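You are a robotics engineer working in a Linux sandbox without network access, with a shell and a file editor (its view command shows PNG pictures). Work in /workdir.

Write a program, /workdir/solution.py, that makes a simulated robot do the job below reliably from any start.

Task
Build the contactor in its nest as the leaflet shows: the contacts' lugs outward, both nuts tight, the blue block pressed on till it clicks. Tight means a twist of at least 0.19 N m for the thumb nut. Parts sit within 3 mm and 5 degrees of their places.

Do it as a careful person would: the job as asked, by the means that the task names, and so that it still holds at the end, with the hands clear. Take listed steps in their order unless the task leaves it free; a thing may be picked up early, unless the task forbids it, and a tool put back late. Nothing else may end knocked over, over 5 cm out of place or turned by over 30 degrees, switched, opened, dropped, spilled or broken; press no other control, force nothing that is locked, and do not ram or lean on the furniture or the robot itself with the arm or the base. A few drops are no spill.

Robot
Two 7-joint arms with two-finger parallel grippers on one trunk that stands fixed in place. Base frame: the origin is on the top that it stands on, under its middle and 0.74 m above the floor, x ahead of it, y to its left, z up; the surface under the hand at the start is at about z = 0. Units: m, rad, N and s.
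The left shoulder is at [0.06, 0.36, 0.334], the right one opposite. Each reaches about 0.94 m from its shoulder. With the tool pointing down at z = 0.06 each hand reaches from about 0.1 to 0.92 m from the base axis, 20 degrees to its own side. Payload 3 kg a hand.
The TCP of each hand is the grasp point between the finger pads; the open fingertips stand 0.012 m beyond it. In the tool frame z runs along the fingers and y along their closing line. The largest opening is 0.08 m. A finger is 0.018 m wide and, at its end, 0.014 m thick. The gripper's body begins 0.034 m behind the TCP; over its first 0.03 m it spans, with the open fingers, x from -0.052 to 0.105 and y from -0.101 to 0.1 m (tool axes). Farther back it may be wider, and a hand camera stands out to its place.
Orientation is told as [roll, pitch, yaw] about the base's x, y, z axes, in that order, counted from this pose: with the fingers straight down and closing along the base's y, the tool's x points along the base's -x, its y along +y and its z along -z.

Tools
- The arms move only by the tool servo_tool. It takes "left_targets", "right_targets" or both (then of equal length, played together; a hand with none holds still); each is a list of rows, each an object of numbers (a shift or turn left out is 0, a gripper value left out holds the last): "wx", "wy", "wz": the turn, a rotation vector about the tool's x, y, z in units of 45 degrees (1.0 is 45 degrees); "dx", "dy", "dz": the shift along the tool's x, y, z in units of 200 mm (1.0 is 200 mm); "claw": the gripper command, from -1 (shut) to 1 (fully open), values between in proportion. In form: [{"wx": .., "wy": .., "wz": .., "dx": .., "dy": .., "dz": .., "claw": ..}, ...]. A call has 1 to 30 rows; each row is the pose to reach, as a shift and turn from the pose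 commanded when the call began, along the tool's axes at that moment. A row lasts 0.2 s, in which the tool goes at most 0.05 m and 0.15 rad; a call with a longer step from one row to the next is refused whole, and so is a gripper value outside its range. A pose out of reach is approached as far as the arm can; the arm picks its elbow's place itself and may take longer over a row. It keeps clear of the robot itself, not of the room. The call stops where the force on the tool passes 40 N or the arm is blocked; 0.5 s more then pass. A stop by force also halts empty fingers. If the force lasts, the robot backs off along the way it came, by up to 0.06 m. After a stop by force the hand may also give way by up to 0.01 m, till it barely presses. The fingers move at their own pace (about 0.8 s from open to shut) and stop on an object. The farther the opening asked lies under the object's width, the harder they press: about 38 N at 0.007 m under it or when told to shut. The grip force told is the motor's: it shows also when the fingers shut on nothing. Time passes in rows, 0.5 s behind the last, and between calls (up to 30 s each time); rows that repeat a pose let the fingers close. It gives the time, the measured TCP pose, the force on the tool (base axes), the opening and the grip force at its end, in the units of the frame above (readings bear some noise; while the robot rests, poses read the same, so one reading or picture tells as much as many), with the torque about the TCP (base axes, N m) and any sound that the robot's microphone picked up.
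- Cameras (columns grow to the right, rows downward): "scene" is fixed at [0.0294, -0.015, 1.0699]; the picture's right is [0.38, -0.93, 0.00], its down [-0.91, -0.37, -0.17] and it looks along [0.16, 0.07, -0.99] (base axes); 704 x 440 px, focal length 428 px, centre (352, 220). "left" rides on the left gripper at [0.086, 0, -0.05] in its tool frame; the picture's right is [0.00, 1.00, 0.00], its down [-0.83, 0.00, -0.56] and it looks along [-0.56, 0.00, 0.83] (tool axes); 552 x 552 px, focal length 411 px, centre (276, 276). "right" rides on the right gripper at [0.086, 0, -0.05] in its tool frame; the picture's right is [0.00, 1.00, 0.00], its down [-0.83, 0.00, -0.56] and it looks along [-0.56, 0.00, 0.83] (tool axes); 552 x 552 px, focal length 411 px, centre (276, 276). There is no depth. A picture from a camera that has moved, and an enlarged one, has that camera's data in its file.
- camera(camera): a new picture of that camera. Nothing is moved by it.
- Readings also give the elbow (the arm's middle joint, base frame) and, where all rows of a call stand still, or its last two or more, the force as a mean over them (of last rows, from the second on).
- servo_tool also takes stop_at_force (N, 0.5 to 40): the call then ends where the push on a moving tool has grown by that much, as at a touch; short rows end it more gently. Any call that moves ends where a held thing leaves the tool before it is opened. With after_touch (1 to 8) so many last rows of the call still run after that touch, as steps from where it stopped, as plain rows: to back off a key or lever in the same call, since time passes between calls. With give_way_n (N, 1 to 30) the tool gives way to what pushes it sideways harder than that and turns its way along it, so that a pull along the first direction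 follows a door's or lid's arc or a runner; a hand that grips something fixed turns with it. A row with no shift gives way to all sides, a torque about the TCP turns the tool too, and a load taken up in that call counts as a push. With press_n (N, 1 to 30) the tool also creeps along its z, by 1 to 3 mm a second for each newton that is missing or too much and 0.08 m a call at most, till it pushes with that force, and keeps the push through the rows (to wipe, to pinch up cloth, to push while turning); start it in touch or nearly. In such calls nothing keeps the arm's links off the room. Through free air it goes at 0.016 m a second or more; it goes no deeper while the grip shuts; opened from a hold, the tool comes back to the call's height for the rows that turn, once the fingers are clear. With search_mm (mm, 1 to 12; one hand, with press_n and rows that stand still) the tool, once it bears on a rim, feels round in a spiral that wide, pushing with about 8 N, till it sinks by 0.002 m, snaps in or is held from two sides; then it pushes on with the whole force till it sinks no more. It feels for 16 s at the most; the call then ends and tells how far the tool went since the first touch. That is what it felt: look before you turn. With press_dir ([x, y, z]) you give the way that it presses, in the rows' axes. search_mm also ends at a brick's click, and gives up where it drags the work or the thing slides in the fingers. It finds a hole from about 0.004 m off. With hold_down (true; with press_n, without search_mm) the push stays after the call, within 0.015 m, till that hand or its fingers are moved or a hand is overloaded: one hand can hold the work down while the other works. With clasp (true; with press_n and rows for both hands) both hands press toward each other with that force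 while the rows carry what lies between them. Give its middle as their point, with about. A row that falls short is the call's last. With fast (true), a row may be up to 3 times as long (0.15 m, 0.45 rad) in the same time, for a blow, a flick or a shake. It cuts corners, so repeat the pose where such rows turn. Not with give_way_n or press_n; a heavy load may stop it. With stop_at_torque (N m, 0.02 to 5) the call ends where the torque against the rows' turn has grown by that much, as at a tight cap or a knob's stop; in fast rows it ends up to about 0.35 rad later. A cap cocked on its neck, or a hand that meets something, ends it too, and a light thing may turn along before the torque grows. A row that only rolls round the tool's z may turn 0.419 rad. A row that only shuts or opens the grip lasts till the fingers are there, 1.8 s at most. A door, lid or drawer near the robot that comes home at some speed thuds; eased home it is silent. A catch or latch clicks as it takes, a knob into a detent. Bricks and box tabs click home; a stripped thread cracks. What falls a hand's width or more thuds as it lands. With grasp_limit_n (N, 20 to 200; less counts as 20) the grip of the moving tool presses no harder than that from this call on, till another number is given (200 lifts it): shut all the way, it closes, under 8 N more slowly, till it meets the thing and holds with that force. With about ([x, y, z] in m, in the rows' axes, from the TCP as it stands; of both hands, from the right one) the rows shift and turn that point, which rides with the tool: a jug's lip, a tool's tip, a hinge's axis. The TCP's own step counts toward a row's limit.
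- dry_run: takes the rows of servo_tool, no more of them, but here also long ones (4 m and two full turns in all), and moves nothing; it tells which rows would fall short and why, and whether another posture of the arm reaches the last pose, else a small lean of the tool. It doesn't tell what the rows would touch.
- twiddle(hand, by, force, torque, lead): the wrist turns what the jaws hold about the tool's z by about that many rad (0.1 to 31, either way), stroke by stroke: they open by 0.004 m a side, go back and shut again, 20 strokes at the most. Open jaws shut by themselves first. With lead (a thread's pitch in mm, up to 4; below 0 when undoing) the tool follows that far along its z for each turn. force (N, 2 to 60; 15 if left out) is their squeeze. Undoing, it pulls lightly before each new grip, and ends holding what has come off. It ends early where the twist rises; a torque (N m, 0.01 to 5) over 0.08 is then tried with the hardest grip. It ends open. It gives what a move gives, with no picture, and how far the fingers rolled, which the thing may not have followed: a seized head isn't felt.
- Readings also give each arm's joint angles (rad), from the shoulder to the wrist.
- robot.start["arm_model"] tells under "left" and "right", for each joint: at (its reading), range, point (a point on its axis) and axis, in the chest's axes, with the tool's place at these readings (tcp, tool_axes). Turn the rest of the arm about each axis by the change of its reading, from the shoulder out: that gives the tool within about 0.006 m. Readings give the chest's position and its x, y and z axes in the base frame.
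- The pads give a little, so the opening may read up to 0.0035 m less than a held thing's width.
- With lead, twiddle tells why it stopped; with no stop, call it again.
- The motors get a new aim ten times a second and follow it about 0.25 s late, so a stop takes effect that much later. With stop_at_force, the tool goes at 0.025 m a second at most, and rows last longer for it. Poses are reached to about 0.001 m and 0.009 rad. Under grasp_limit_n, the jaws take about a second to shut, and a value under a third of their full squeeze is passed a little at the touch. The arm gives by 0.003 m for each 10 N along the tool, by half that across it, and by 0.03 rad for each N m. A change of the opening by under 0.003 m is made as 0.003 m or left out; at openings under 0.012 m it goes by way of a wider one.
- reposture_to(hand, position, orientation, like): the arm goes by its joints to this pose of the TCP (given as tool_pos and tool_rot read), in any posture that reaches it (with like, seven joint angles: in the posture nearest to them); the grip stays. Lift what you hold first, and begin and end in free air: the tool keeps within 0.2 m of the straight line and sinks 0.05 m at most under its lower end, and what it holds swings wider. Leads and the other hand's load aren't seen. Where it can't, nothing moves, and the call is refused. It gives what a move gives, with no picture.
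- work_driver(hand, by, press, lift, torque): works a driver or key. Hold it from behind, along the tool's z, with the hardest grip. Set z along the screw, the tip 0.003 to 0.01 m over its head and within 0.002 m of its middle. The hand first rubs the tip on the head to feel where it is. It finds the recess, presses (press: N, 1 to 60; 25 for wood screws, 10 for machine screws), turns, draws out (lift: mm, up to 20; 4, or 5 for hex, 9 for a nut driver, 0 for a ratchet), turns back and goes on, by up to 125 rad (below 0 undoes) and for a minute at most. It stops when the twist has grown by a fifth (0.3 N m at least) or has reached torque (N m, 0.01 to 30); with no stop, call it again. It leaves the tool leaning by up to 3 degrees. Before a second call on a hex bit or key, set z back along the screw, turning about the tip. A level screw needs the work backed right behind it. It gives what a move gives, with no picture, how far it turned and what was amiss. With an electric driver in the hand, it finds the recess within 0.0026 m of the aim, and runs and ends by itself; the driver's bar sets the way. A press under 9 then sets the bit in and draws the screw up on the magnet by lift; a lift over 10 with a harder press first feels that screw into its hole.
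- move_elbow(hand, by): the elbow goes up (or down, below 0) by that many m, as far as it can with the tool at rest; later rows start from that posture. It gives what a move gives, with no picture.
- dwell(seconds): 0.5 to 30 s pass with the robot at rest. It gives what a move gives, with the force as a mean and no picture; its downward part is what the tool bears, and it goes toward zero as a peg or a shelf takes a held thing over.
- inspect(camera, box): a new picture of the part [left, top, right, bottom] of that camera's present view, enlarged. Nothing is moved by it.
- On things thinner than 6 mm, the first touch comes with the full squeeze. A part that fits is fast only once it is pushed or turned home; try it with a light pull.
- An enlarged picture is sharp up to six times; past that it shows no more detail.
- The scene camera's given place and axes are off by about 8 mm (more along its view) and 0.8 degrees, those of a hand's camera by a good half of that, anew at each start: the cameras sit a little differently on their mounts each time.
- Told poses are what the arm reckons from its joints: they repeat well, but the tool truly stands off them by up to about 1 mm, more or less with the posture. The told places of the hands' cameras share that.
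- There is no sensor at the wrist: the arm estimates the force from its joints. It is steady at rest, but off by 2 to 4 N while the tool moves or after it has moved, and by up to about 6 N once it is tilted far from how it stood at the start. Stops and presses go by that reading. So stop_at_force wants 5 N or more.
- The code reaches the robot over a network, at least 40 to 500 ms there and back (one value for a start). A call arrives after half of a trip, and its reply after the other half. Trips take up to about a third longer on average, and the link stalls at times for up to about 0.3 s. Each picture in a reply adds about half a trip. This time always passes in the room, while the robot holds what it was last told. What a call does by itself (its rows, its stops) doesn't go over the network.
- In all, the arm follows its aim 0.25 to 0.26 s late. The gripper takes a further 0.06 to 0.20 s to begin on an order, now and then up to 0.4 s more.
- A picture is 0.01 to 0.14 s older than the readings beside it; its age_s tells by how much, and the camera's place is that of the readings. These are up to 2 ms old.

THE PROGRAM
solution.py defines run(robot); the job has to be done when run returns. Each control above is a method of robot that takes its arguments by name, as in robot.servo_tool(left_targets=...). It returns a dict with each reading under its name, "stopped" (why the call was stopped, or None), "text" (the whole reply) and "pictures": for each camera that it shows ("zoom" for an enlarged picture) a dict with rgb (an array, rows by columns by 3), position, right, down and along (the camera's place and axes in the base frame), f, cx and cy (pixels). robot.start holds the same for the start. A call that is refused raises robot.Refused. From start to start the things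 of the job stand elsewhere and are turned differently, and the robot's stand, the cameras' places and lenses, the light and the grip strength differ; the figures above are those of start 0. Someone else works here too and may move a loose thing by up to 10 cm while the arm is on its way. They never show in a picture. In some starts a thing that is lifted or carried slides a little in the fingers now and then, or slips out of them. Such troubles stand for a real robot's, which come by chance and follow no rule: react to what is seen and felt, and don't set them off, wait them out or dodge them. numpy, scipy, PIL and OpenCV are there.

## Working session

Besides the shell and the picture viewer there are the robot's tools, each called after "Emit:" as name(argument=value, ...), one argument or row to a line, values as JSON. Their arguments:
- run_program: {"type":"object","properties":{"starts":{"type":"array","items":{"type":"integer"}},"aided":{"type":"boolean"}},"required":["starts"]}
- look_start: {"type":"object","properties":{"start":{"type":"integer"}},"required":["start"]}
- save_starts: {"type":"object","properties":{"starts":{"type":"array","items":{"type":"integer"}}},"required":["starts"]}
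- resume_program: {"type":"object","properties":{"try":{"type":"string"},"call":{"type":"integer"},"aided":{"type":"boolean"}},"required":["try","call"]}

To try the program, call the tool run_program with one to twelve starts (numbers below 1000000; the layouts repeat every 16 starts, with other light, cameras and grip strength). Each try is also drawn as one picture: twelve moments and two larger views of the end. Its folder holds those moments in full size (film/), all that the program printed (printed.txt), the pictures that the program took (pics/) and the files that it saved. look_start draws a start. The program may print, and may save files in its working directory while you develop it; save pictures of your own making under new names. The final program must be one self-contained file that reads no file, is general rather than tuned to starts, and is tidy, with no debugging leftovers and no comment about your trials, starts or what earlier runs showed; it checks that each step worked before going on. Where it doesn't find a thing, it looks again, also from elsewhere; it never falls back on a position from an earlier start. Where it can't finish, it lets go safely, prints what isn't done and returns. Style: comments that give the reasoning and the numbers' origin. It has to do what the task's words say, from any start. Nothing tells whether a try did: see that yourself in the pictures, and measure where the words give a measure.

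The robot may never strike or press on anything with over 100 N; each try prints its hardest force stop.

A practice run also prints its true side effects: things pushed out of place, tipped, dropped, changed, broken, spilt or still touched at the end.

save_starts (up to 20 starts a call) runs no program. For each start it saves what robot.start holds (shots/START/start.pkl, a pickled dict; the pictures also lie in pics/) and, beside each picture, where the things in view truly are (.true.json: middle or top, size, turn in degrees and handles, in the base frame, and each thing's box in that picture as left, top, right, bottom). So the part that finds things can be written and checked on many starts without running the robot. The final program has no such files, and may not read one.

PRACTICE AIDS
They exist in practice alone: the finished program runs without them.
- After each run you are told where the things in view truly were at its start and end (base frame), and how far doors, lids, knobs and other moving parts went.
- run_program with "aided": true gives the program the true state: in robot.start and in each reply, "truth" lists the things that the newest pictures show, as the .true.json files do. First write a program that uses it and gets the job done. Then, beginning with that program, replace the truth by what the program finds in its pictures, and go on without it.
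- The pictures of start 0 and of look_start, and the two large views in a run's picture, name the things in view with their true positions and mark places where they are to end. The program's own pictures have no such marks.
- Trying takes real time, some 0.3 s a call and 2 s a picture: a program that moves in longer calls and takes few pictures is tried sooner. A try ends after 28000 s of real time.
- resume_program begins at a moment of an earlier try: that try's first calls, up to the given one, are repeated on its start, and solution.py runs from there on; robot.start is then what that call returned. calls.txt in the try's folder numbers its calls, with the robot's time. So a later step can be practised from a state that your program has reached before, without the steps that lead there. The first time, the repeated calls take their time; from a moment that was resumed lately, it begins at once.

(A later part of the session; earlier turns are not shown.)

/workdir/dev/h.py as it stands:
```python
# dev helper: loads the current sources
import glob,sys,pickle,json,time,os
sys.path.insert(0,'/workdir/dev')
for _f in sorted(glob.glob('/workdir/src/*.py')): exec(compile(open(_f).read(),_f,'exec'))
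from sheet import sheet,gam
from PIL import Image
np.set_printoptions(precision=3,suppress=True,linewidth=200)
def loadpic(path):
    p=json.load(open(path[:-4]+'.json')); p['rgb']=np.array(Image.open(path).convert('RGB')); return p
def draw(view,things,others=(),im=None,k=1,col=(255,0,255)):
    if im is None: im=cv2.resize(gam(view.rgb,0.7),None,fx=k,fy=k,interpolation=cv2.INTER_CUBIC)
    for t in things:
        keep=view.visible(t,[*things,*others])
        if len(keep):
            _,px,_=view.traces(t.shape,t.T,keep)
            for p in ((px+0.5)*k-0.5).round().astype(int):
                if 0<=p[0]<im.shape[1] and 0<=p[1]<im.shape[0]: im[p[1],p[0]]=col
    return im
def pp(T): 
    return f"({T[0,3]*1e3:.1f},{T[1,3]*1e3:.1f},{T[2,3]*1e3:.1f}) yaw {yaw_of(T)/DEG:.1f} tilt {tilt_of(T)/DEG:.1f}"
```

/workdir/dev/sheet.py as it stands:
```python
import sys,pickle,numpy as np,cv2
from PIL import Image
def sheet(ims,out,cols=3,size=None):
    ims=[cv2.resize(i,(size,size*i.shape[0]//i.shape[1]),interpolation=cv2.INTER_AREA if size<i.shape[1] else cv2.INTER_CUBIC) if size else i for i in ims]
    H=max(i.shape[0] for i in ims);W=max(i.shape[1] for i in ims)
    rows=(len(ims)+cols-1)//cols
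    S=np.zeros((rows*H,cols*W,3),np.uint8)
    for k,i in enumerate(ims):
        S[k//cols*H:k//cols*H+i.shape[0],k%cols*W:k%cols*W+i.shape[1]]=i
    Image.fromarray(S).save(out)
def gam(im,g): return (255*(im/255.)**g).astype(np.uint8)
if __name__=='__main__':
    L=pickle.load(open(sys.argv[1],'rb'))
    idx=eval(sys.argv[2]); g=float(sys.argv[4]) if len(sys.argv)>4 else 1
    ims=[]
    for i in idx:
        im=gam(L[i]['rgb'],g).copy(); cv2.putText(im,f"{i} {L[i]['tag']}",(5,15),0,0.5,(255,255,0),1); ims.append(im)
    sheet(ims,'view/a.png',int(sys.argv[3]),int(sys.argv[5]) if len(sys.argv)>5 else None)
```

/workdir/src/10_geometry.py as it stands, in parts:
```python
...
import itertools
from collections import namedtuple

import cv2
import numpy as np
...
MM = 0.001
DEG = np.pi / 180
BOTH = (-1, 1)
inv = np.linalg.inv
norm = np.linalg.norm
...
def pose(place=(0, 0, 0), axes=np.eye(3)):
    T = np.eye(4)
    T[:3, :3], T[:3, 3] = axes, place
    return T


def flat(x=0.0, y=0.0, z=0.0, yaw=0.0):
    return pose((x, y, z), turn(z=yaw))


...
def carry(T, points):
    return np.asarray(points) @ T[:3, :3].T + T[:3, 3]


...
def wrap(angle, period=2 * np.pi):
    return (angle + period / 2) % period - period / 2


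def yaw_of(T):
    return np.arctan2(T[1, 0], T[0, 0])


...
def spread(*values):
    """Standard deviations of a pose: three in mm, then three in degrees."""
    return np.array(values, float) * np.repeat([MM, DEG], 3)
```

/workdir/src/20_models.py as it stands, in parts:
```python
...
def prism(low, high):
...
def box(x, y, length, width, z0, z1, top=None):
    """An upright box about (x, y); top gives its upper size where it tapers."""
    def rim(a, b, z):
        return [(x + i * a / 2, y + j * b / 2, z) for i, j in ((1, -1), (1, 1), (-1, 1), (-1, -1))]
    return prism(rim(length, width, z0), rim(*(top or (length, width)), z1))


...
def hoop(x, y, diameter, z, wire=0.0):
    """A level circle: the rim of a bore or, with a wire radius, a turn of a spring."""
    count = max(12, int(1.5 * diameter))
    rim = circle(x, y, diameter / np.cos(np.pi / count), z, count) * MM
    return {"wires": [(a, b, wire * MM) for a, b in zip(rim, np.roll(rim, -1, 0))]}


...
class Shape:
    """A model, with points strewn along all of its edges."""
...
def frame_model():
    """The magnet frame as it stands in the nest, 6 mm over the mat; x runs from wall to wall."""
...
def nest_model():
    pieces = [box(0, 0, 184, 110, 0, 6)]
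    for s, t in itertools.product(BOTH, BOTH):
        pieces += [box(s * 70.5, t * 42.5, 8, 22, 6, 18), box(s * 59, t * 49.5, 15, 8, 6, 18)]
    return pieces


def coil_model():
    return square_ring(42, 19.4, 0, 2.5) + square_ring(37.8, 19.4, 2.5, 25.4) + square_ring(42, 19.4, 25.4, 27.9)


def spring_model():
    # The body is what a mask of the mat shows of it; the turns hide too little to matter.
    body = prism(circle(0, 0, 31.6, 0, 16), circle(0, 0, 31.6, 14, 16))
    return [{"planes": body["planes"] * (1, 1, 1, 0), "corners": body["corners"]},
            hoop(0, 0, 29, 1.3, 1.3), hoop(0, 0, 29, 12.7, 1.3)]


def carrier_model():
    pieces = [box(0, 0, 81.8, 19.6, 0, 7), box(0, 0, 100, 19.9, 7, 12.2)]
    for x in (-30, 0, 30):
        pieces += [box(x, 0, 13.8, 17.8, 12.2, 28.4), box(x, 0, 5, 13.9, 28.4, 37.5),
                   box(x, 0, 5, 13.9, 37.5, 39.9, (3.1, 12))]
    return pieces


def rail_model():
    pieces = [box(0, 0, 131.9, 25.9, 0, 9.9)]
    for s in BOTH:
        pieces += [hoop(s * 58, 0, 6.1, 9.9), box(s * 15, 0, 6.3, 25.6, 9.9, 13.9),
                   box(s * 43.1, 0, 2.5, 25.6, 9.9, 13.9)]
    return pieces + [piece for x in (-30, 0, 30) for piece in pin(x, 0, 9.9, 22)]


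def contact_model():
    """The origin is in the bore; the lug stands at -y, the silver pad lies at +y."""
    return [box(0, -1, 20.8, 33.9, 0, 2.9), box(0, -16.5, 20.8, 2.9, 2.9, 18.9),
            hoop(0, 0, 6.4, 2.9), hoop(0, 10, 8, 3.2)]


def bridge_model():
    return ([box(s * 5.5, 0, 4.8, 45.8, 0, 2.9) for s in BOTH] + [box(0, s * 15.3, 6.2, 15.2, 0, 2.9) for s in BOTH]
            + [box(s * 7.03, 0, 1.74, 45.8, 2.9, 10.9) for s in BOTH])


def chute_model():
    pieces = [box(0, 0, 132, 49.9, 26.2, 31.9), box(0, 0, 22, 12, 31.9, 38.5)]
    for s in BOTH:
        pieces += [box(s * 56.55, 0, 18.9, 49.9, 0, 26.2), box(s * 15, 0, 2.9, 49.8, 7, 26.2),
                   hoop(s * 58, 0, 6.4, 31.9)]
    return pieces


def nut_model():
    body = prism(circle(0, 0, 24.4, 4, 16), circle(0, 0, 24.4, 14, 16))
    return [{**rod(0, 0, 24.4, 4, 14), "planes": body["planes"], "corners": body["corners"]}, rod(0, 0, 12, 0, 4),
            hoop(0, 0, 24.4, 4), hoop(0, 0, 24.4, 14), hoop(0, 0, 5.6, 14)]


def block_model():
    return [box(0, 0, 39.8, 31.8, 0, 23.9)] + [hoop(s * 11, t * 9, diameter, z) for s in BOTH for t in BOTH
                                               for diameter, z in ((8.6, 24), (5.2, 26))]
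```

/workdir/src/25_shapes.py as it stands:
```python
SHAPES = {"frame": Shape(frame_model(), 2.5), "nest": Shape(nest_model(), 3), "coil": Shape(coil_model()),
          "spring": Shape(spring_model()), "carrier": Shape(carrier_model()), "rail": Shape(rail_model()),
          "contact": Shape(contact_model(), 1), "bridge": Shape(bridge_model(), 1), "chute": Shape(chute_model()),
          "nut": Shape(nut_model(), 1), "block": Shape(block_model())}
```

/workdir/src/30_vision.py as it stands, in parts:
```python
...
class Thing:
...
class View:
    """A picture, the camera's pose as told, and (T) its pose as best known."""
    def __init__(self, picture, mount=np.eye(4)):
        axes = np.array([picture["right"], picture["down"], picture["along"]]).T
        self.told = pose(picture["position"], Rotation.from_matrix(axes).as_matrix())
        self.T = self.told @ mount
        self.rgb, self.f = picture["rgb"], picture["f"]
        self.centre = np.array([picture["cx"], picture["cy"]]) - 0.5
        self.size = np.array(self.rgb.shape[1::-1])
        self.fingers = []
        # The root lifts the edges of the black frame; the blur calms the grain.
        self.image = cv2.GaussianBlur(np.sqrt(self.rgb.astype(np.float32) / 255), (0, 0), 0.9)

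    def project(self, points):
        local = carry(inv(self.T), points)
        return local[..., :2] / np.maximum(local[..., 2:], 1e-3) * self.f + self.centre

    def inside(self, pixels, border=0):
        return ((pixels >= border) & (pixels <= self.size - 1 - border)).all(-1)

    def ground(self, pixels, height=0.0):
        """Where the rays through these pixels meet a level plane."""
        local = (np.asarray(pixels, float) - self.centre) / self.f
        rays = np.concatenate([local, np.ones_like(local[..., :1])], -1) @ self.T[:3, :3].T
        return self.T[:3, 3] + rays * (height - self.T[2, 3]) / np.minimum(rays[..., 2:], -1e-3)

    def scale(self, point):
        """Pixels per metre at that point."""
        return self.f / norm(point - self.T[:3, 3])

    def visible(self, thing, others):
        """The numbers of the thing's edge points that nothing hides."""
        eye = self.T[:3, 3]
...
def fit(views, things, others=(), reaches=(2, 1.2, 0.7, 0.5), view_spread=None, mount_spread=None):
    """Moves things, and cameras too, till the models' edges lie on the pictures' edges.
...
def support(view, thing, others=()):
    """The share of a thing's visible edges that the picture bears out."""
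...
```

View /workdir/view/a.png

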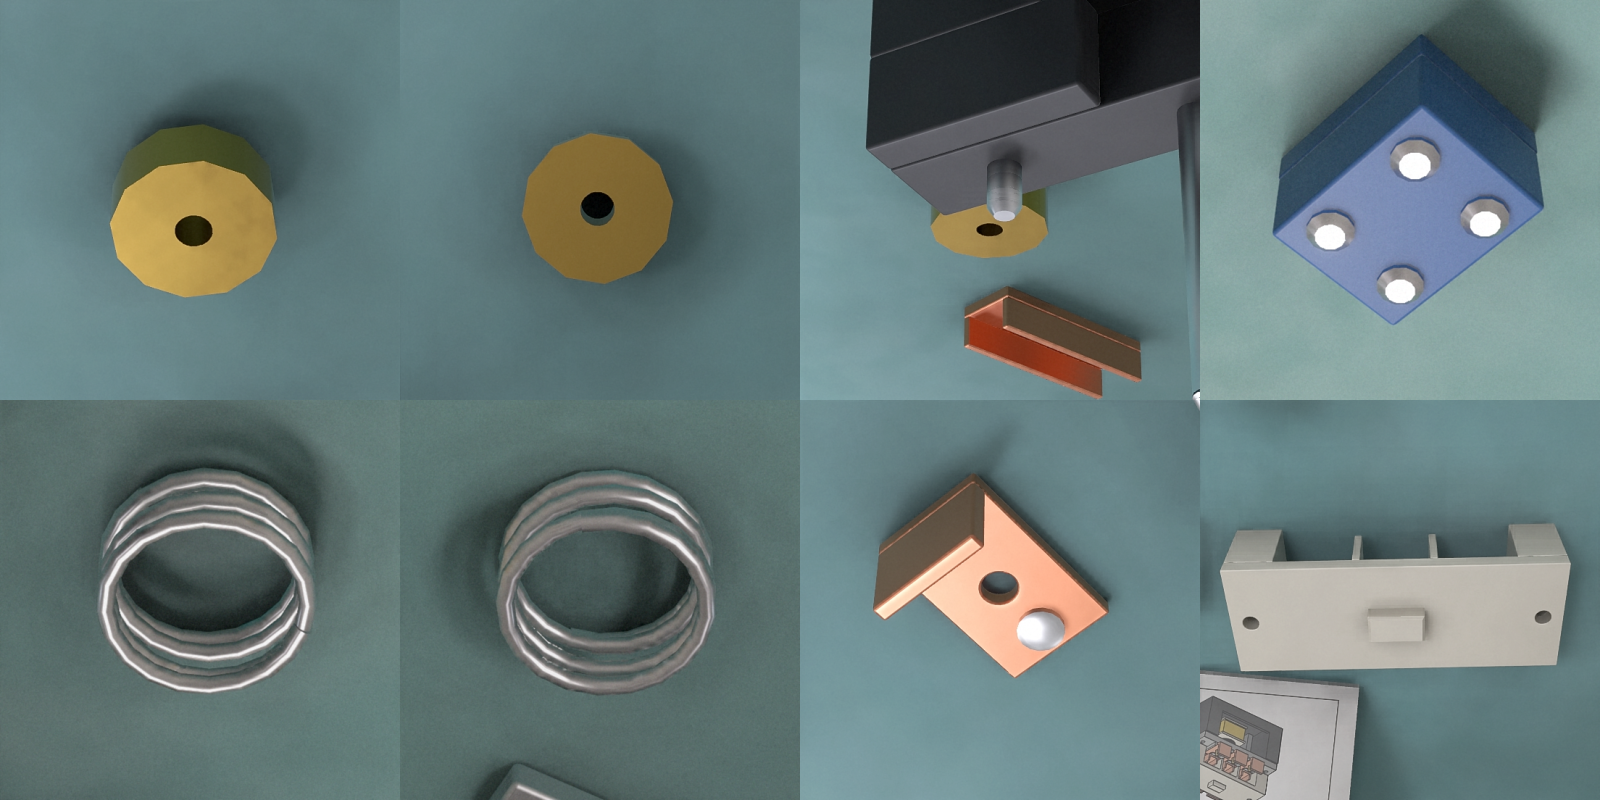

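```bash
cd /workdir; python3 - <<'E'
import re
s=open('src/20_models.py').read()
s=s.replace("""    return [{"planes": body["planes"] * (1, 1, 1, 0), "corners": body["corners"]},
            hoop(0, 0, 29, 1.3, 1.3), hoop(0, 0, 29, 12.7, 1.3)]""","""    return [{"planes": body["planes"] * (1, 1, 1, 0), "corners": body["corners"]},
            *(hoop(0, 0, 29, z, 1.3) for z in (1.3, 7, 12.7))]""")
s=s.rstrip('\n')+'''


def leaflet_model():
    """A tent board; x runs along its ridge."""
    return [box(0, 0, 376, 180, 0, 265, (376, 2))]


def finger_model(opening, extra=0.0):
    """Both fingers in the hand's frame: origin at the TCP, z up the hand, x toward the camera."""
    def rim(side, width, thickness, z):
        near, far = opening / 2, opening / 2 + thickness + extra
        ends = (near, far, far, near) if side > 0 else (-far, -near, -near, -far)
        return [(i * (width / 2 + extra), y, z) for i, y in zip((1, 1, -1, -1), ends)]
    return [prism(rim(s, *low), rim(s, *high)) for s in BOTH
            for low, high in (((18, 14.5, -12), (22, 26, 21)), ((22, 26, 21), (22, 26, 34)))]


def palm_model():
    """The gripper's body, its cable box, the camera with its bracket, and the flange."""
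    return [box(0, 0, 40, 200, 34, 50, (54, 204)), box(0, 0, 54, 204, 50, 105), box(-41, 0, 22, 28, 44, 83),
            box(44, 0, 34, 20, 76, 100), box(70, 0, 18, 20, 68, 90), box(93, 0, 30, 28, 49, 84),
            box(0, 0, 100, 100, 105, 135), box(0, 0, 150, 150, 135, 200)]


'''
open('src/20_models.py','w').write(s)
open('src/25_shapes.py','w').write('''SHAPES = {"frame": Shape(frame_model(), 2.5), "nest": Shape(nest_model(), 3),
          "stand": Shape(frame_model() + nest_model(), 3), "leaflet": Shape(leaflet_model(), 5),
          "coil": Shape(coil_model()), "spring": Shape(spring_model()), "carrier": Shape(carrier_model()),
          "rail": Shape(rail_model()), "contact": Shape(contact_model(), 1), "bridge": Shape(bridge_model(), 1),
          "chute": Shape(chute_model()), "nut": Shape(nut_model(), 1), "block": Shape(block_model())}

# The turn after which a thing looks the same again, in degrees; round things have none.
PERIODS = {"stand": 180, "leaflet": 180, "coil": 90, "spring": 0, "carrier": 180, "rail": 180,
           "contact": 360, "bridge": 180, "chute": 180, "nut": 0, "block": 180}

# Typical colours, as log(red / green) and log(blue / green).
TINTS = {"stand": (0, 0), "coil": (0.1, -0.3), "spring": (-0.1, 0), "carrier": (1.3, 0), "rail": (0, 0),
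         "contact": (0.5, -0.35), "bridge": (0.6, -0.4), "chute": (0, -0.15), "nut": (0.25, -0.9),
         "block": (-0.4, 0.4)}


''')
open('src/40_finding.py','w').write('''# ---------------------------------------------------------- finding things

def fill(canvas, outlines, value=1):
    for pixels in outlines:
        corners = np.round(np.clip(pixels, -2e4, 2e4) * 16).astype(np.int32)
        cv2.fillConvexPoly(canvas, cv2.convexHull(corners), value, shift=4)
    return canvas


def disc(radius):
    return cv2.getStructuringElement(cv2.MORPH_ELLIPSE, (2 * radius + 1, 2 * radius + 1))


def silhouette(view, things):
    hulls = (carry(thing.T, hull) for thing in things for hull in thing.shape.hulls)
    return fill(np.zeros(view.solid.shape, np.uint8), [view.project(hull) for hull in hulls])


def stencil(outlines, rim):
    """A silhouette and the band round it, and where their picture begins."""
    everything = np.vstack(outlines)
    corner = np.floor(everything.min(0)).astype(int) - rim - 1
    size = np.ceil(everything.max(0)).astype(int) + rim + 2 - corner
    inner = fill(np.zeros(size[::-1], np.uint8), [pixels - corner for pixels in outlines])
    return inner, cv2.dilate(inner, disc(rim)) - inner, corner


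def window(image, corner, size):
    """A cut-out that may reach over the picture's border, where it is zero."""
    return cv2.warpAffine(image, np.c_[np.eye(2), -corner], tuple(int(n) for n in size), flags=cv2.INTER_NEAREST)


def evidence(view, known):
    """+1 where something unknown stands, -1 on bare mat, 0 where known things are in the way."""
    signs = 2 * view.solid.astype(np.float32) - 1
    signs[(cv2.dilate(silhouette(view, [*known, *view.fingers]), disc(3)) > 0) & (signs > 0)] = 0
    return signs


def likeness(view, thing, signs):
    """How well a thing fills its silhouette, how bare the mat is round it, and how true its colour is."""
    outlines = [view.project(carry(thing.T, hull)) for hull in thing.shape.hulls]
    if not view.inside(np.vstack(outlines)).any():
        return 0.0, 0.0, 0.0
    inner, band, corner = stencil(outlines, max(2, int(4 * MM * view.scale(thing.T[:3, 3]))))
    cut, tint = (window(image, corner, inner.shape[::-1]) for image in (signs, view.tint))
    mine = (inner > 0) & (cut > 0)
    if not mine.any():
        return cut[inner > 0].mean(), 0.0, 0.0
    # Glare washes a colour out, so the strong colours get the wider tolerance.
    wanted = np.array(TINTS[thing.kind])
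    miss = norm(np.median(tint[mine], 0) - wanted) / (0.3 + 0.8 * norm(wanted))
    return cut[inner > 0].mean(), -cut[band > 0].mean(), np.exp(-miss ** 4)


def guesses(view, signs, blob, kind, rest):
    """The poses of a thing, lying on the mat like rest, whose silhouettes match a blob best."""
    shape = SHAPES[kind]
    middle = carry(rest, shape.middle)
    pixel, area = blob.mean(0), len(blob)
    spot = view.ground(pixel, middle[2])
    shrink = min(1.0, 45 / area ** 0.5)
    small = cv2.resize(signs, None, fx=shrink, fy=shrink, interpolation=cv2.INTER_AREA)
    play = int(np.ptp(blob, axis=0).max() * shrink * 0.4) + 2
    period = PERIODS[kind] if rest[2, 2] > 0.9 else 360
    yaws, found = np.arange(0, max(period, 1), 7.5) * DEG, []
    for yaw in yaws:
        T = flat(*spot, yaw) @ pose(-middle) @ rest
        outlines = [(view.project(carry(T, hull)) + 0.5) * shrink - 0.5 for hull in shape.hulls]
        if not 0.12 < cv2.contourArea(cv2.convexHull(np.vstack(outlines).astype(np.float32))) / area / shrink ** 2 < 3:
            found.append((-1, T))
            continue
        inner, band, corner = stencil(outlines, 3)
        cut = window(small, corner - play, np.array(inner.shape[::-1]) + 2 * play)
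        match = cv2.matchTemplate(cut, np.float32(inner / inner.sum() - band / band.sum()) / 2, cv2.TM_CCORR)
        _, score, _, place = cv2.minMaxLoc(match)
        found.append((score, pose(view.ground(pixel + (np.array(place) - play) / shrink, middle[2]) - spot) @ T))
    scores = np.array([score for score, _ in found])
    peaks = (scores >= np.roll(scores, 1)) & (scores >= np.roll(scores, -1)) & (scores > max(0.55, scores.max() - 0.1))
    return [found[i][1] for i in np.argsort(-scores) if peaks[i]][:4]


def settle(view, thing, others):
    """Fits a thing that lies on the mat: it may shift and turn about the vertical, but hardly rise or tilt."""
    upright = abs(thing.T[2, :3])
    turning = 6 * bool(PERIODS[thing.kind] or upright[2] < 0.9)
    coarse = max(1.0, 0.7 / (MM * view.scale(thing.T[:3, 3])))
    fit([view], {thing: spread(*(4 - 3.9 * upright), *(turning * upright))}, others,
        [coarse * reach for reach in (2.5, 2, 1.4, 1, 0.7, 0.5)])


def find(view, kinds, known):
    """The things of these kinds that a picture shows beside the known ones, each with its rating."""
    signs, found = evidence(view, known), []
    count, labels = cv2.connectedComponents(cv2.morphologyEx(np.uint8(signs > 0), cv2.MORPH_OPEN, disc(2)))
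    for label in range(1, count):
        for _ in range(3):      # things that overlap in the picture make one blob
            blob = np.argwhere((labels == label) & (signs > 0))[:, ::-1]
            if len(blob) < 100:
                break
            area = len(blob) / (MM * view.scale(view.ground(blob.mean(0)))) ** 2
            rated = []
            for kind in kinds if 150 < area < 70000 else ():
                for T in guesses(view, signs, blob, kind, np.eye(4)):
                    thing = Thing(kind, T)
                    if likeness(view, thing, signs)[2] > 0.3:
                        settle(view, thing, known)
                        filled, bare, colour = likeness(view, thing, signs)
                        thing.info = (filled, bare, colour, support(view, thing, known))
                        rated.append(((filled + bare) / 2 * colour * support(view, thing, known) ** 0.5, thing))
            rating, thing = max(rated, key=lambda pair: pair[0], default=(0, None))
            if rating < 0.3:
                break
            found.append((rating, thing))
            signs = evidence(view, [*known, *(thing for _, thing in found)])
    return found


''')
s=open('src/30_vision.py').read()
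s=s.replace('''        self.image = cv2.GaussianBlur(np.sqrt(self.rgb.astype(np.float32) / 255), (0, 0), 0.9)
''','''        self.image = cv2.GaussianBlur(np.sqrt(self.rgb.astype(np.float32) / 255), (0, 0), 0.9)

    @cached_property
    def tint(self):
        rgb = cv2.GaussianBlur(self.rgb.astype(np.float32), (0, 0), 1) + 6
        return np.log(rgb[..., ::2] / rgb[..., 1:2])

    @cached_property
    def solid(self):
        """1 where the picture does not show the mat.  Shade and glare pale its green, but keep the hue."""
        green = (self.tint[..., 0] < -0.12) & (abs(self.tint[..., 1] + 0.05) < 0.2)
        mat = np.median(self.tint[green], 0) if green.any() else np.array([-0.25, -0.05])
        depth, hue = self.tint @ mat / (mat @ mat), self.tint @ (mat[1], -mat[0]) / norm(mat)
        mask = np.uint8(np.hypot((depth - 1) / 0.55, hue / 0.14) > 1)
        # Bores, and the spring's inside, count as part of the thing round them.
        mask = cv2.morphologyEx(mask, cv2.MORPH_CLOSE, np.ones((3, 3), np.uint8))
        for outline in cv2.findContours(mask, cv2.RETR_LIST, cv2.CHAIN_APPROX_SIMPLE)[0]:
            if cv2.contourArea(outline) < (0.035 * self.scale(self.ground(outline.mean((0, 1))))) ** 2:
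                cv2.drawContours(mask, [outline], 0, 1, cv2.FILLED)
        return mask
''')
open('src/30_vision.py','w').write(s)
s=open('src/10_geometry.py').read()
s=s.replace("from collections import namedtuple\n","from collections import namedtuple\nfrom functools import cached_property, lru_cache\n")
open('src/10_geometry.py','w').write(s)
E
cat > dev/t_find.py <<'E'
exec(open('/workdir/dev/h.py').read())
CAMERA=pose((0.086,0,0.05),np.array([[0,-1,0],[-0.8263,0,0.5633],[-0.5633,0,-0.8263]]).T)
F=Shape(finger_model(80,3))
K=[k for k in TINTS]
ims=[]
for s in map(int,sys.argv[1:]):
    tr=json.load(open(f'shots/{s}/pics/000_scene.true.json'))['things']
    for p in pickle.load(open(f'runs/009_start{s}/log.pkl','rb')):
        v=View(p); v.fingers=[Thing('fingers',v.told@inv(CAMERA),F)]
        t0=time.time(); st=find(v,['stand'],[]); R=st+find(v,K[1:],[t for _,t in st]); print(s,p['tag'],round(time.time()-t0,1),'s')
        for r,t in R:
            c=carry(t.T,t.shape.middle); b=min(tr,key=lambda b:norm(np.array(b['centre'])-c)); e=(c-b['centre'])*1e3
            sil=silhouette(v,[t])>0
            print(f"  {t.kind:8s} {r:.2f}",np.round(t.info,2),np.median(v.tint[sil],0).round(2),(b['name'][-7:],e[:2].round(),round(wrap(yaw_of(t.T)/DEG-b['yaw'],PERIODS[t.kind] or 1))) if norm(e)<20 else '')
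        ims.append(draw(v,[t for _,t in R]+v.fingers))
sheet(ims[:4],'view/a.png',2,800)
E
python3 dev/t_find.py 5
```

```text
5 survey 0.45 0.6 s
  coil     0.66 [1.   0.51 1.   0.77] [ 0.07 -0.16] ('et coil', array([-6., -2.]), 1)
  rail     0.57 [0.69 0.6  0.99 0.79] [ 0.03 -0.1 ] ('al rail', array([-5., -3.]), 0)
5 survey 0.15 1.9 s
  carrier  0.63 [0.96 0.54 0.96 0.76] [ 0.72 -0.09] ('carrier', array([-8., -3.]), 1)
  rail     0.88 [0.93 0.97 0.99 0.88] [ 0.03 -0.09] ('al rail', array([-7., -3.]), 0)
  contact  0.69 [1.   0.52 0.99 0.84] [ 0.27 -0.29] ('contact', array([-5., -3.]), -1)
  chute    0.74 [1.   0.58 1.   0.88] [ 0.07 -0.16] ('c chute', array([-6., -1.]), 1)
  coil     0.63 [1.   0.3  1.   0.94] [ 0.07 -0.16] ('et coil', array([-9., -1.]), 1)
  rail     0.84 [1.   0.8  0.99 0.89] [ 0.03 -0.1 ] ('al rail', array([-8., -2.]), 0)
  contact  0.71 [1.   0.65 1.   0.75] [ 0.55 -0.41] ('contact', array([-5., -2.]), 0)
5 survey -0.45 3.1 s
  stand    0.54 [0.93 0.58 0.99 0.52] [ 0.01 -0.09] 
  block    0.74 [0.96 0.84 0.96 0.73] [-0.14  0.18] 
  spring   0.75 [0.85 0.98 0.99 0.69] [-0.09 -0.1 ] (' spring', array([-2.,  4.]), 0)
  contact  0.78 [1.   0.68 1.   0.88] [ 0.61 -0.45] ('contact', array([-0.,  4.]), -1)
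  contact  0.45 [0.74 0.53 1.   0.51] [ 0.51 -0.38] (' bridge', array([ 3., -2.]), 0)
  contact  0.73 [1.   0.57 0.99 0.87] [ 0.28 -0.32] ('contact', array([-4.,  2.]), 0)
  contact  0.42 [0.74 0.57 1.   0.41] [ 0.45 -0.36] (' bridge', array([-8.,  3.]), 10)
  contact  0.78 [0.99 0.73 1.   0.82] [ 0.39 -0.41] ('contact', array([-0.,  2.]), 0)
  contact  0.78 [0.98 0.74 1.   0.81] [ 0.46 -0.38] ('contact', array([-3.,  1.]), -1)
  contact  0.78 [0.98 0.64 1.   0.94] [ 0.48 -0.39] ('contact', array([-2.,  1.]), -1)
  contact  0.39 [0.63 0.48 1.   0.51] [ 0.44 -0.35] (' bridge', array([-5., -3.]), -2)
  nut      0.81 [0.99 0.67 1.   0.95] [ 0.27 -0.96] 
  contact  0.76 [0.98 0.7  1.   0.82] [ 0.46 -0.39] ('contact', array([-2.,  1.]), 0)
5 survey -0.15 3.0 s
  stand    0.79 [0.99 0.82 0.99 0.78] [ 0.02 -0.1 ] 
  carrier  0.55 [1.   0.31 1.   0.71] [ 1.15 -0.18] ('carrier', array([-2.,  5.]), 0)
  spring   0.79 [0.91 0.98 0.99 0.71] [-0.11 -0.11] (' spring', array([-4.,  2.]), 0)
  rail     0.79 [0.97 0.94 0.97 0.74] [ 0.02 -0.13] ('al rail', array([-2.,  4.]), -1)
  contact  0.54 [0.96 0.44 1.   0.6 ] [ 0.48 -0.41] ('contact', array([-2.,  3.]), 179)
  bridge   0.60 [0.99 0.4  1.   0.74] [ 0.51 -0.43] (' bridge', array([-4.,  2.]), 0)
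  rail     0.81 [0.98 0.88 0.96 0.82] [ 0.02 -0.13] ('al rail', array([-0.,  3.]), -1)
  bridge   0.69 [0.99 0.58 1.   0.76] [ 0.47 -0.44] (' bridge', array([-4.,  1.]), -1)
  chute    0.65 [1.   0.51 1.   0.73] [ 0.05 -0.19] ('c chute', array([-2.,  2.]), 0)
  contact  0.62 [0.9  0.6  1.   0.68] [ 0.51 -0.41] ('contact', array([-2.,  2.]), 179)
  contact  0.79 [0.99 0.8  1.   0.77] [ 0.43 -0.39] ('contact', array([-4.,  1.]), 0)
  bridge   0.67 [0.98 0.4  1.   0.93] [ 0.57 -0.43] (' bridge', array([-3.,  1.]), 0)
  nut      0.76 [1.   0.65 1.   0.85] [ 0.26 -0.95] 
```

```bash
cd /workdir; python3 - <<'E'
s=open('src/30_vision.py').read()
s=s.replace('''        mask = np.uint8(np.hypot((depth - 1) / 0.55, hue / 0.14) > 1)
''','''        odd = np.float32(np.hypot((depth - 1) / 0.55, hue / 0.14))
        # A strong colour bleeds onto the mat beside it: there the outline is taken at half its strength.
        bled = (odd < 0.45 * cv2.dilate(odd, disc(3))) & (cv2.erode(odd, disc(3)) < 1)
        mask = np.uint8((odd > 1) & ~bled)
''')
open('src/30_vision.py','w').write(s)
s=open('src/25_shapes.py').read()
s=s.replace('''{"stand": (0, 0), "coil": (0.1, -0.3), "spring": (-0.1, 0), "carrier": (1.3, 0), "rail": (0, 0),
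         "contact": (0.5, -0.35), "bridge": (0.6, -0.4), "chute": (0, -0.15), "nut": (0.25, -0.9),
         "block": (-0.4, 0.4)}''','''{"stand": (0.02, -0.03), "coil": (0.1, -0.2), "spring": (-0.05, -0.03), "carrier": (1.0, -0.05),
         "rail": (0.02, -0.03), "contact": (0.5, -0.35), "bridge": (0.55, -0.35), "chute": (0.05, -0.12),
         "nut": (0.25, -0.85), "block": (-0.3, 0.35)}''')
open('src/25_shapes.py','w').write(s)
E
python3 dev/t_find.py 5 12 6 | awk '{$1=$1};1' | sed 's/array//' | cut -c1-90
```

```text
5 survey 0.45 0.6 s
contact 0.35 [0.65 0.49 0.96 0.41] [ 0.75 -0.09]
coil 0.66 [0.97 0.54 1. 0.77] [ 0.07 -0.16] ('et coil', ([-6., -2.]), 1)
rail 0.57 [0.69 0.6 1. 0.79] [ 0.03 -0.1 ] ('al rail', ([-5., -3.]), 0)
5 survey 0.15 1.7 s
carrier 0.78 [0.9 0.91 1. 0.76] [ 0.72 -0.09] ('carrier', ([-8., -3.]), 1)
rail 0.89 [0.93 0.97 1. 0.88] [ 0.03 -0.09] ('al rail', ([-7., -3.]), 0)
contact 0.80 [0.97 0.79 0.99 0.84] [ 0.27 -0.29] ('contact', ([-5., -3.]), -1)
chute 0.74 [1. 0.58 1. 0.88] [ 0.07 -0.16] ('c chute', ([-6., -1.]), 1)
coil 0.63 [1. 0.31 1. 0.94] [ 0.07 -0.16] ('et coil', ([-9., -1.]), 1)
rail 0.85 [1. 0.8 1. 0.89] [ 0.03 -0.1 ] ('al rail', ([-8., -2.]), 0)
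contact 0.81 [0.93 0.95 1. 0.75] [ 0.55 -0.41] ('contact', ([-5., -2.]), 0)
5 survey -0.45 2.7 s
stand 0.54 [0.93 0.58 1. 0.52] [ 0.01 -0.09]
block 0.77 [0.95 0.88 0.99 0.73] [-0.14 0.18]
spring 0.76 [0.85 0.98 1. 0.69] [-0.09 -0.1 ] (' spring', ([-2., 4.]), 0)
contact 0.90 [0.93 0.99 1. 0.88] [ 0.61 -0.45] ('contact', ([-0., 4.]), -1)
bridge 0.69 [0.97 0.45 1. 0.95] [ 0.59 -0.45] (' bridge', ([-2., 2.]), 0)
nut 0.86 [1. 0.84 1. 0.87] [ 0.22 -0.9 ] ('umb nut', ([-3., 2.]), 0)
contact 0.83 [0.98 0.82 0.99 0.87] [ 0.28 -0.32] ('contact', ([-4., 2.]), 0)
bridge 0.68 [0.98 0.53 1. 0.8 ] [ 0.54 -0.43] (' bridge', ([-2., 1.]), 0)
contact 0.86 [0.92 0.99 1. 0.83] [ 0.39 -0.41] ('contact', ([-0., 2.]), 0)
contact 0.86 [0.93 0.98 1. 0.81] [ 0.46 -0.38] ('contact', ([-3., 1.]), -1)
contact 0.91 [0.94 0.93 1. 0.94] [ 0.48 -0.39] ('contact', ([-2., 1.]), -1)
bridge 0.73 [0.95 0.66 1. 0.83] [ 0.57 -0.44] (' bridge', ([-1., 2.]), 0)
nut 0.88 [0.85 0.95 1. 0.95] [ 0.27 -0.96]
contact 0.85 [0.91 0.95 1. 0.84] [ 0.46 -0.39] ('contact', ([-2., 1.]), 0)
5 survey -0.15 2.8 s
stand 0.80 [0.99 0.82 1. 0.78] [ 0.02 -0.1 ]
carrier 0.78 [0.98 0.88 1. 0.71] [ 1.15 -0.18] ('carrier', ([-2., 5.]), 0)
spring 0.79 [0.91 0.98 1. 0.71] [-0.11 -0.11] (' spring', ([-4., 2.]), 0)
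rail 0.81 [0.97 0.94 0.99 0.74] [ 0.02 -0.13] ('al rail', ([-2., 4.]), -1)
contact 0.81 [0.99 0.79 1. 0.83] [ 0.48 -0.41] ('contact', ([-2., 3.]), -1)
bridge 0.68 [0.92 0.66 1. 0.74] [ 0.51 -0.43] (' bridge', ([-4., 2.]), 0)
rail 0.84 [0.98 0.88 0.99 0.82] [ 0.02 -0.13] ('al rail', ([-0., 3.]), -1)
bridge 0.75 [0.87 0.84 1. 0.76] [ 0.47 -0.44] (' bridge', ([-4., 1.]), -1)
chute 0.65 [1. 0.51 1. 0.73] [ 0.05 -0.19] ('c chute', ([-2., 2.]), 0)
contact 0.75 [0.96 0.86 1. 0.68] [ 0.52 -0.42] ('contact', ([-2., 1.]), 2)
contact 0.83 [0.91 0.99 1. 0.77] [ 0.43 -0.39] ('contact', ([-4., 1.]), 0)
bridge 0.73 [0.89 0.64 1. 0.93] [ 0.57 -0.43] (' bridge', ([-3., 1.]), 0)
nut 0.86 [0.9 0.97 1. 0.85] [ 0.26 -0.95]
12 survey 0.45 2.1 s
stand 0.37 [0.69 0.38 1. 0.47] [ 0.06 -0.03]
contact 0.66 [0.98 0.66 0.98 0.67] [ 0.23 -0.25] ('contact', ([-3., -9.]), 1)
coil 0.53 [0.99 0.23 1. 0.77] [ 0.1 -0.14] ('et coil', ([-1., -7.]), -1)
carrier 0.81 [0.99 0.91 1. 0.73] [ 1.09 -0.12] ('carrier', ([ 0., -7.]), 0)
rail 0.64 [1. 0.46 1. 0.78] [ 0.07 -0.07] ('al rail', ([-1., -7.]), -1)
rail 0.71 [1. 0.79 1. 0.64] [ 0.06 -0.07] ('al rail', ([ 0., -7.]), 0)
bridge 0.60 [0.98 0.51 1. 0.65] [ 0.63 -0.38] (' bridge', ([-1., -9.]), 0)
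spring 0.72 [0.99 0.85 1. 0.62] [-0.07 -0.06] (' spring', ([ 0., -8.]), 0)
chute 0.42 [0.73 0.36 1. 0.61] [ 0.1 -0.14] ('c chute', ([ 0., -9.]), -1)
12 survey 0.15 3.5 s
stand 0.61 [1. 0.51 1. 0.66] [ 0.07 -0.03]
contact 0.64 [0.97 0.57 0.97 0.73] [ 0.2 -0.21] ('contact', ([-3., -9.]), -1)
contact 0.83 [0.99 0.74 1. 0.92] [ 0.56 -0.35] ('contact', ([-1., -6.]), -1)
bridge 0.51 [0.99 0.49 1. 0.48] [ 0.52 -0.35] (' bridge', ([-2., -8.]), 1)
coil 0.62 [1. 0.41 1. 0.79] [ 0.1 -0.14] ('et coil', ([ 1., -6.]), 0)
rail 0.69 [0.99 0.61 1. 0.74] [ 0.07 -0.08] ('al rail', ([-0., -6.]), -1)
contact 0.77 [0.99 0.86 1. 0.69] [ 0.58 -0.36] ('contact', ([-1., -9.]), 1)
contact 0.82 [0.95 0.89 1. 0.8 ] [ 0.54 -0.35] ('contact', ([ -1., -11.]), 0)
block 0.76 [0.99 0.86 1. 0.67] [-0.31 0.34]
bridge 0.58 [0.91 0.48 1. 0.71] [ 0.69 -0.4 ] (' bridge', ([ 0., -7.]), 0)
rail 0.44 [0.57 0.5 1. 0.68] [ 0.06 -0.07] ('al rail', ([ 1., -7.]), 0)
spring 0.70 [0.98 0.86 1. 0.58] [-0.03 -0.06] (' spring', ([ 1., -6.]), 0)
contact 0.78 [0.95 0.91 1. 0.71] [ 0.51 -0.33] ('contact', ([ -0., -10.]), -1)
chute 0.58 [1. 0.38 1. 0.7 ] [ 0.1 -0.14] ('c chute', ([ 1., -7.]), -1)
contact 0.84 [0.97 0.89 1. 0.82] [ 0.55 -0.35] ('contact', ([ 1., -8.]), 0)
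12 survey -0.45 1.0 s
bridge 0.46 [0.65 0.52 1. 0.63] [ 0.45 -0.34] (' bridge', ([-4., -3.]), 0)
contact 0.83 [0.89 0.99 1. 0.78] [ 0.56 -0.34] ('contact', ([-3., -4.]), 0)
nut 0.87 [0.9 0.97 1. 0.86] [ 0.3 -0.9]
contact 0.82 [0.86 0.99 1. 0.79] [ 0.51 -0.32] ('contact', ([-2., -4.]), 0)
contact 0.82 [0.87 0.98 1. 0.79] [ 0.51 -0.33] ('contact', ([-3., -5.]), -1)
12 survey -0.15 2.5 s
stand 0.45 [0.77 0.52 1. 0.49] [ 0.04 -0. ]
bridge 0.79 [0.98 0.68 1. 0.91] [ 0.41 -0.33] (' bridge', ([-5., -4.]), 0)
nut 0.85 [0.92 0.93 1. 0.85] [ 0.29 -0.85] ('umb nut', ([-3., -4.]), 0)
contact 0.86 [0.98 0.8 1. 0.94] [ 0.44 -0.3 ] ('contact', ([-4., -5.]), -1)
contact 0.84 [0.88 1. 1. 0.8 ] [ 0.59 -0.36] ('contact', ([-3., -4.]), 0)
nut 0.80 [0.9 0.9 1. 0.78] [ 0.29 -0.9 ]
bridge 0.63 [0.89 0.6 1. 0.71] [ 0.61 -0.36] (' bridge', ([-3., -5.]), 0)
contact 0.80 [0.98 0.85 1. 0.77] [ 0.58 -0.35] ('contact', ([-2., -5.]), 0)
contact 0.85 [0.95 0.92 1. 0.82] [ 0.55 -0.34] ('contact', ([-2., -6.]), -1)
block 0.79 [0.99 0.85 1. 0.74] [-0.38 0.39]
contact 0.86 [0.96 0.9 1. 0.85] [ 0.62 -0.37] ('contact', ([-2., -6.]), 0)
contact 0.86 [0.97 0.9 1. 0.84] [ 0.47 -0.31] ('contact', ([-2., -5.]), 0)
6 survey 0.45 1.5 s
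coil 0.66 [0.93 0.89 1. 0.53] [ 0.08 -0.15] ('et coil', ([4., 3.]), 0)
contact 0.55 [0.94 0.6 0.87 0.67] [ 0.91 -0.12]
chute 0.59 [0.83 0.58 1. 0.7 ] [ 0.08 -0.16] ('c chute', ([-1., 4.]), 0)
rail 0.55 [0.52 0.87 1. 0.64] [ 0.05 -0.1 ] ('al rail', ([-1., 5.]), 0)
rail 0.64 [0.88 0.83 1. 0.56] [ 0.05 -0.1 ] ('al rail', ([-0., 1.]), 1)
6 survey 0.15 2.6 s
stand 0.66 [0.93 0.98 1. 0.47] [ 0.05 -0.05]
coil 0.67 [0.95 0.71 1. 0.64] [ 0.08 -0.15] ('et coil', ([ 4., -1.]), 0)
contact 0.73 [0.96 0.68 0.96 0.86] [ 0.18 -0.22] ('contact', ([2., 3.]), 0)
carrier 0.77 [0.91 0.99 1. 0.67] [ 0.82 -0.1 ] ('carrier', ([2., 1.]), 0)
contact 0.78 [0.98 0.86 1. 0.71] [ 0.42 -0.33] ('contact', ([1., 2.]), 0)
contact 0.79 [0.91 0.95 1. 0.72] [ 0.5 -0.35] ('contact', ([2., 4.]), 0)
block 0.79 [0.93 0.94 1. 0.71] [-0.3 0.29]
chute 0.79 [0.98 0.79 1. 0.8 ] [ 0.09 -0.17] ('c chute', ([0., 0.]), 0)
rail 0.83 [0.95 0.99 1. 0.73] [ 0.05 -0.1 ] ('al rail', ([-1., 1.]), 0)
rail 0.59 [0.8 0.75 1. 0.58] [ 0.05 -0.1 ] ('al rail', ([-1., -2.]), 0)
spring 0.73 [0.92 0.97 1. 0.6 ] [-0.08 -0.08] (' spring', ([-2., 2.]), 0)
6 survey -0.45 1.8 s
contact 0.81 [0.94 0.95 0.99 0.75] [ 0.68 -0.45] ('contact', ([1., 4.]), 1)
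contact 0.40 [0.68 0.64 1. 0.37] [ 0.6 -0.38] (' bridge', ([ 2., -2.]), -9)
block 0.79 [0.97 0.95 1. 0.68] [-0.35 0.34]
contact 0.86 [0.88 0.9 1. 0.93] [ 0.58 -0.38] ('contact', ([2., 3.]), -1)
contact 0.87 [0.94 0.95 1. 0.84] [ 0.65 -0.43] ('contact', ([1., 3.]), 0)
nut 0.80 [0.87 0.94 1. 0.79] [ 0.35 -0.96]
contact 0.84 [0.94 0.95 1. 0.79] [ 0.63 -0.42] ('contact', ([1., 3.]), 1)
nut 0.85 [0.89 0.98 1. 0.84] [ 0.35 -0.94] ('umb nut', ([1., 3.]), 0)
6 survey -0.15 3.6 s
stand 0.75 [0.99 0.8 0.99 0.72] [ 0.1 -0.08]
contact 0.79 [0.99 0.75 1. 0.82] [ 0.58 -0.39] ('contact', ([-0., 3.]), -1)
carrier 0.79 [0.92 0.98 1. 0.69] [ 1.19 -0.17] ('carrier', ([0., 5.]), 0)
contact 0.81 [0.97 0.87 1. 0.78] [ 0.57 -0.38] ('contact', ([-0., 3.]), -1)
contact 0.80 [1. 0.72 1. 0.87] [ 0.62 -0.41] ('contact', ([1., 3.]), 0)
bridge 0.56 [0.98 0.57 1. 0.53] [ 0.62 -0.42] (' bridge', ([1., 3.]), -1)
block 0.73 [0.99 0.76 1. 0.7 ] [-0.27 0.33]
contact 0.86 [0.97 0.87 1. 0.88] [ 0.62 -0.41] ('contact', ([2., 3.]), 0)
contact 0.80 [0.94 0.87 1. 0.78] [ 0.56 -0.38] ('contact', ([1., 3.]), 0)
nut 0.85 [0.89 0.97 1. 0.83] [ 0.35 -0.94]
rail 0.53 [0.53 0.76 0.98 0.7 ] [ 0.1 -0.12] ('al rail', ([1., 4.]), 0)
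contact 0.84 [0.94 0.94 1. 0.8 ] [ 0.52 -0.37] ('contact', ([1., 4.]), 1)
spring 0.76 [0.98 0.9 0.99 0.66] [ 0.02 -0.1 ] (' spring', ([1., 5.]), 0)
bridge 0.70 [0.98 0.6 1. 0.79] [ 0.65 -0.43] (' bridge', ([1., 4.]), 0)
bridge 0.68 [0.93 0.57 1. 0.83] [ 0.67 -0.43] (' bridge', ([1., 4.]), -1)
nut 0.86 [0.89 0.97 1. 0.85] [ 0.35 -0.94] ('umb nut', ([1., 4.]), 0)
```

```bash
cd /workdir; python3 - <<'E'
exec(open('/workdir/dev/h.py').read())
ims=[]
for s,i,xy in ((6,2,(0.226,-0.315)),(12,1,(0.245,0.345)),(12,1,(0.375,0.29)),(12,1,(0.46,0.28))):
    v=View(pickle.load(open(f'runs/009_start{s}/log.pkl','rb'))[i]); c=v.project(np.array([*xy,0.005])).astype(int)
    r=60; a=v.rgb[c[1]-r:c[1]+r,c[0]-r:c[0]+r]; m=v.solid[c[1]-r:c[1]+r,c[0]-r:c[0]+r]
    a=cv2.resize(a,None,fx=3,fy=3,interpolation=cv2.INTER_NEAREST); m=cv2.resize(m,None,fx=3,fy=3,interpolation=cv2.INTER_NEAREST)
    cv2.drawContours(a,cv2.findContours(m,cv2.RETR_LIST,cv2.CHAIN_APPROX_NONE)[0],-1,(255,0,255),1); ims.append(a)
sheet(ims,'view/a.png',4)
E
```

```text
(no output)
```

View /workdir/view/a.png

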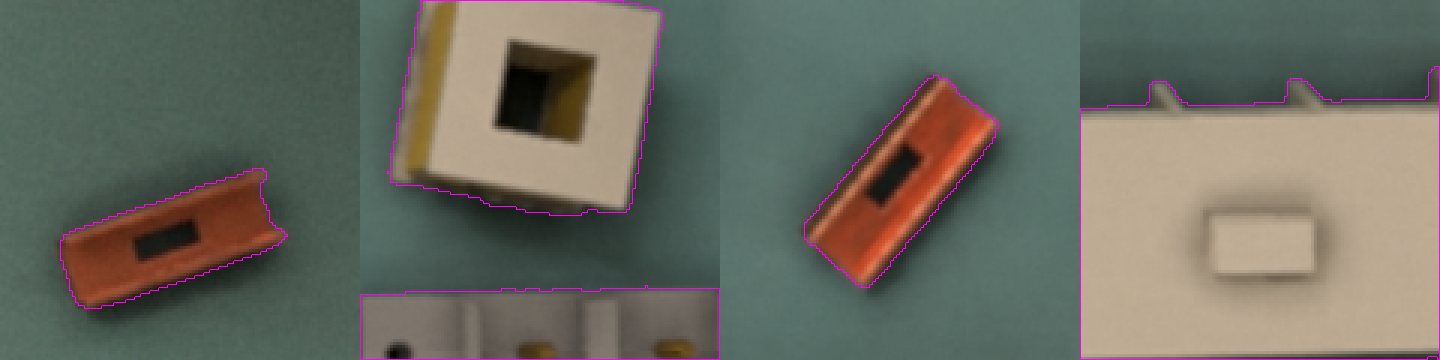

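```bash
cd /workdir; python3 - <<'E'
s=open('src/40_finding.py').read()
s=s.replace('''    return inner, cv2.dilate''','''    cv2.drawContours(inner, cv2.findContours(inner, cv2.RETR_EXTERNAL, cv2.CHAIN_APPROX_SIMPLE)[0], -1, 1, cv2.FILLED)
    return inner, cv2.dilate''')
s=s.replace('''def window(image''','''def best_match(signs, inner, band):
    match = cv2.matchTemplate(signs, np.float32(inner / inner.sum() - band / band.sum()) / 2, cv2.TM_CCORR)
    _, score, _, place = cv2.minMaxLoc(match)
    return score, np.array(place)


def window(image''')
s=s.replace('''        match = cv2.matchTemplate(cut, np.float32(inner / inner.sum() - band / band.sum()) / 2, cv2.TM_CCORR)
        _, score, _, place = cv2.minMaxLoc(match)
        found.append((score, pose(view.ground(pixel + (np.array(place) - play)''','''        score, place = best_match(cut, inner, band)
        found.append((score, pose(view.ground(pixel + (place - play)''')
s=s.rstrip('\n')+'''


def find_leaflet(views):
    """The leaflet faces the robot, and its foot is a patch of the mat that no view shows bare."""
    cell, first = 3 * MM, np.array([0.3, -0.8])
    x, y = np.meshgrid(first[0] + cell * np.arange(220), first[1] + cell * np.arange(534))
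    seen = np.array([cv2.remap(evidence(view, []), np.float32(view.project(np.dstack([x, y, 0 * x]))), None,
                               cv2.INTER_NEAREST) for view in views])
    signs = np.where(seen.min(0) < 0, -1, seen.max(0))
    found = []
    for yaw in np.arange(60, 121, 2) * DEG:
        inner, band, corner = stencil([carry(flat(yaw=yaw), SHAPES["leaflet"].hulls[0])[:, :2] / cell], 5)
        score, place = best_match(signs, inner, band)
        found.append((score, flat(*(first + (place - corner) * cell), 0, yaw)))
    score, T = max(found, key=lambda pair: pair[0])
    print(score)
    return Thing("leaflet", T) if score > 0.25 else None


'''
open('src/40_finding.py','w').write(s)
E
python3 - <<'E'
exec(open('/workdir/dev/h.py').read())
CAMERA=pose((0.086,0,0.05),np.array([[0,-1,0],[-0.8263,0,0.5633],[-0.5633,0,-0.8263]]).T)
F=Shape(finger_model(80,3)); ims=[]
for s in (5,12,6):
    V=[View(p) for p in pickle.load(open(f'runs/009_start{s}/log.pkl','rb'))]
    for v in V: v.fingers=[Thing('fingers',v.told@inv(CAMERA),F)]
    t=find_leaflet(V); print(pp(t.T))
    for i in (1,3):
        im=draw(V[i],[t]+V[i].fingers); im[cv2.dilate(np.uint8((im==(255,0,255)).all(2)),disc(1))>0]=(255,0,255); ims.append(im[650:])
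sheet(ims,'view/a.png',2,800)
E
grep -o '"leaflet[^}]*}' -r runs/*/pics/*.true.json | head -3
```

```text
0.5504281520843506
(552.0,-194.0,0.0) yaw 90.0 tilt 0.0
0.5320084095001221
(612.0,133.0,0.0) yaw 92.0 tilt 0.0
0.5531749725341797
(597.0,-23.0,0.0) yaw 92.0 tilt 0.0grep: runs/*/pics/*.true.json: No such file or directory
```

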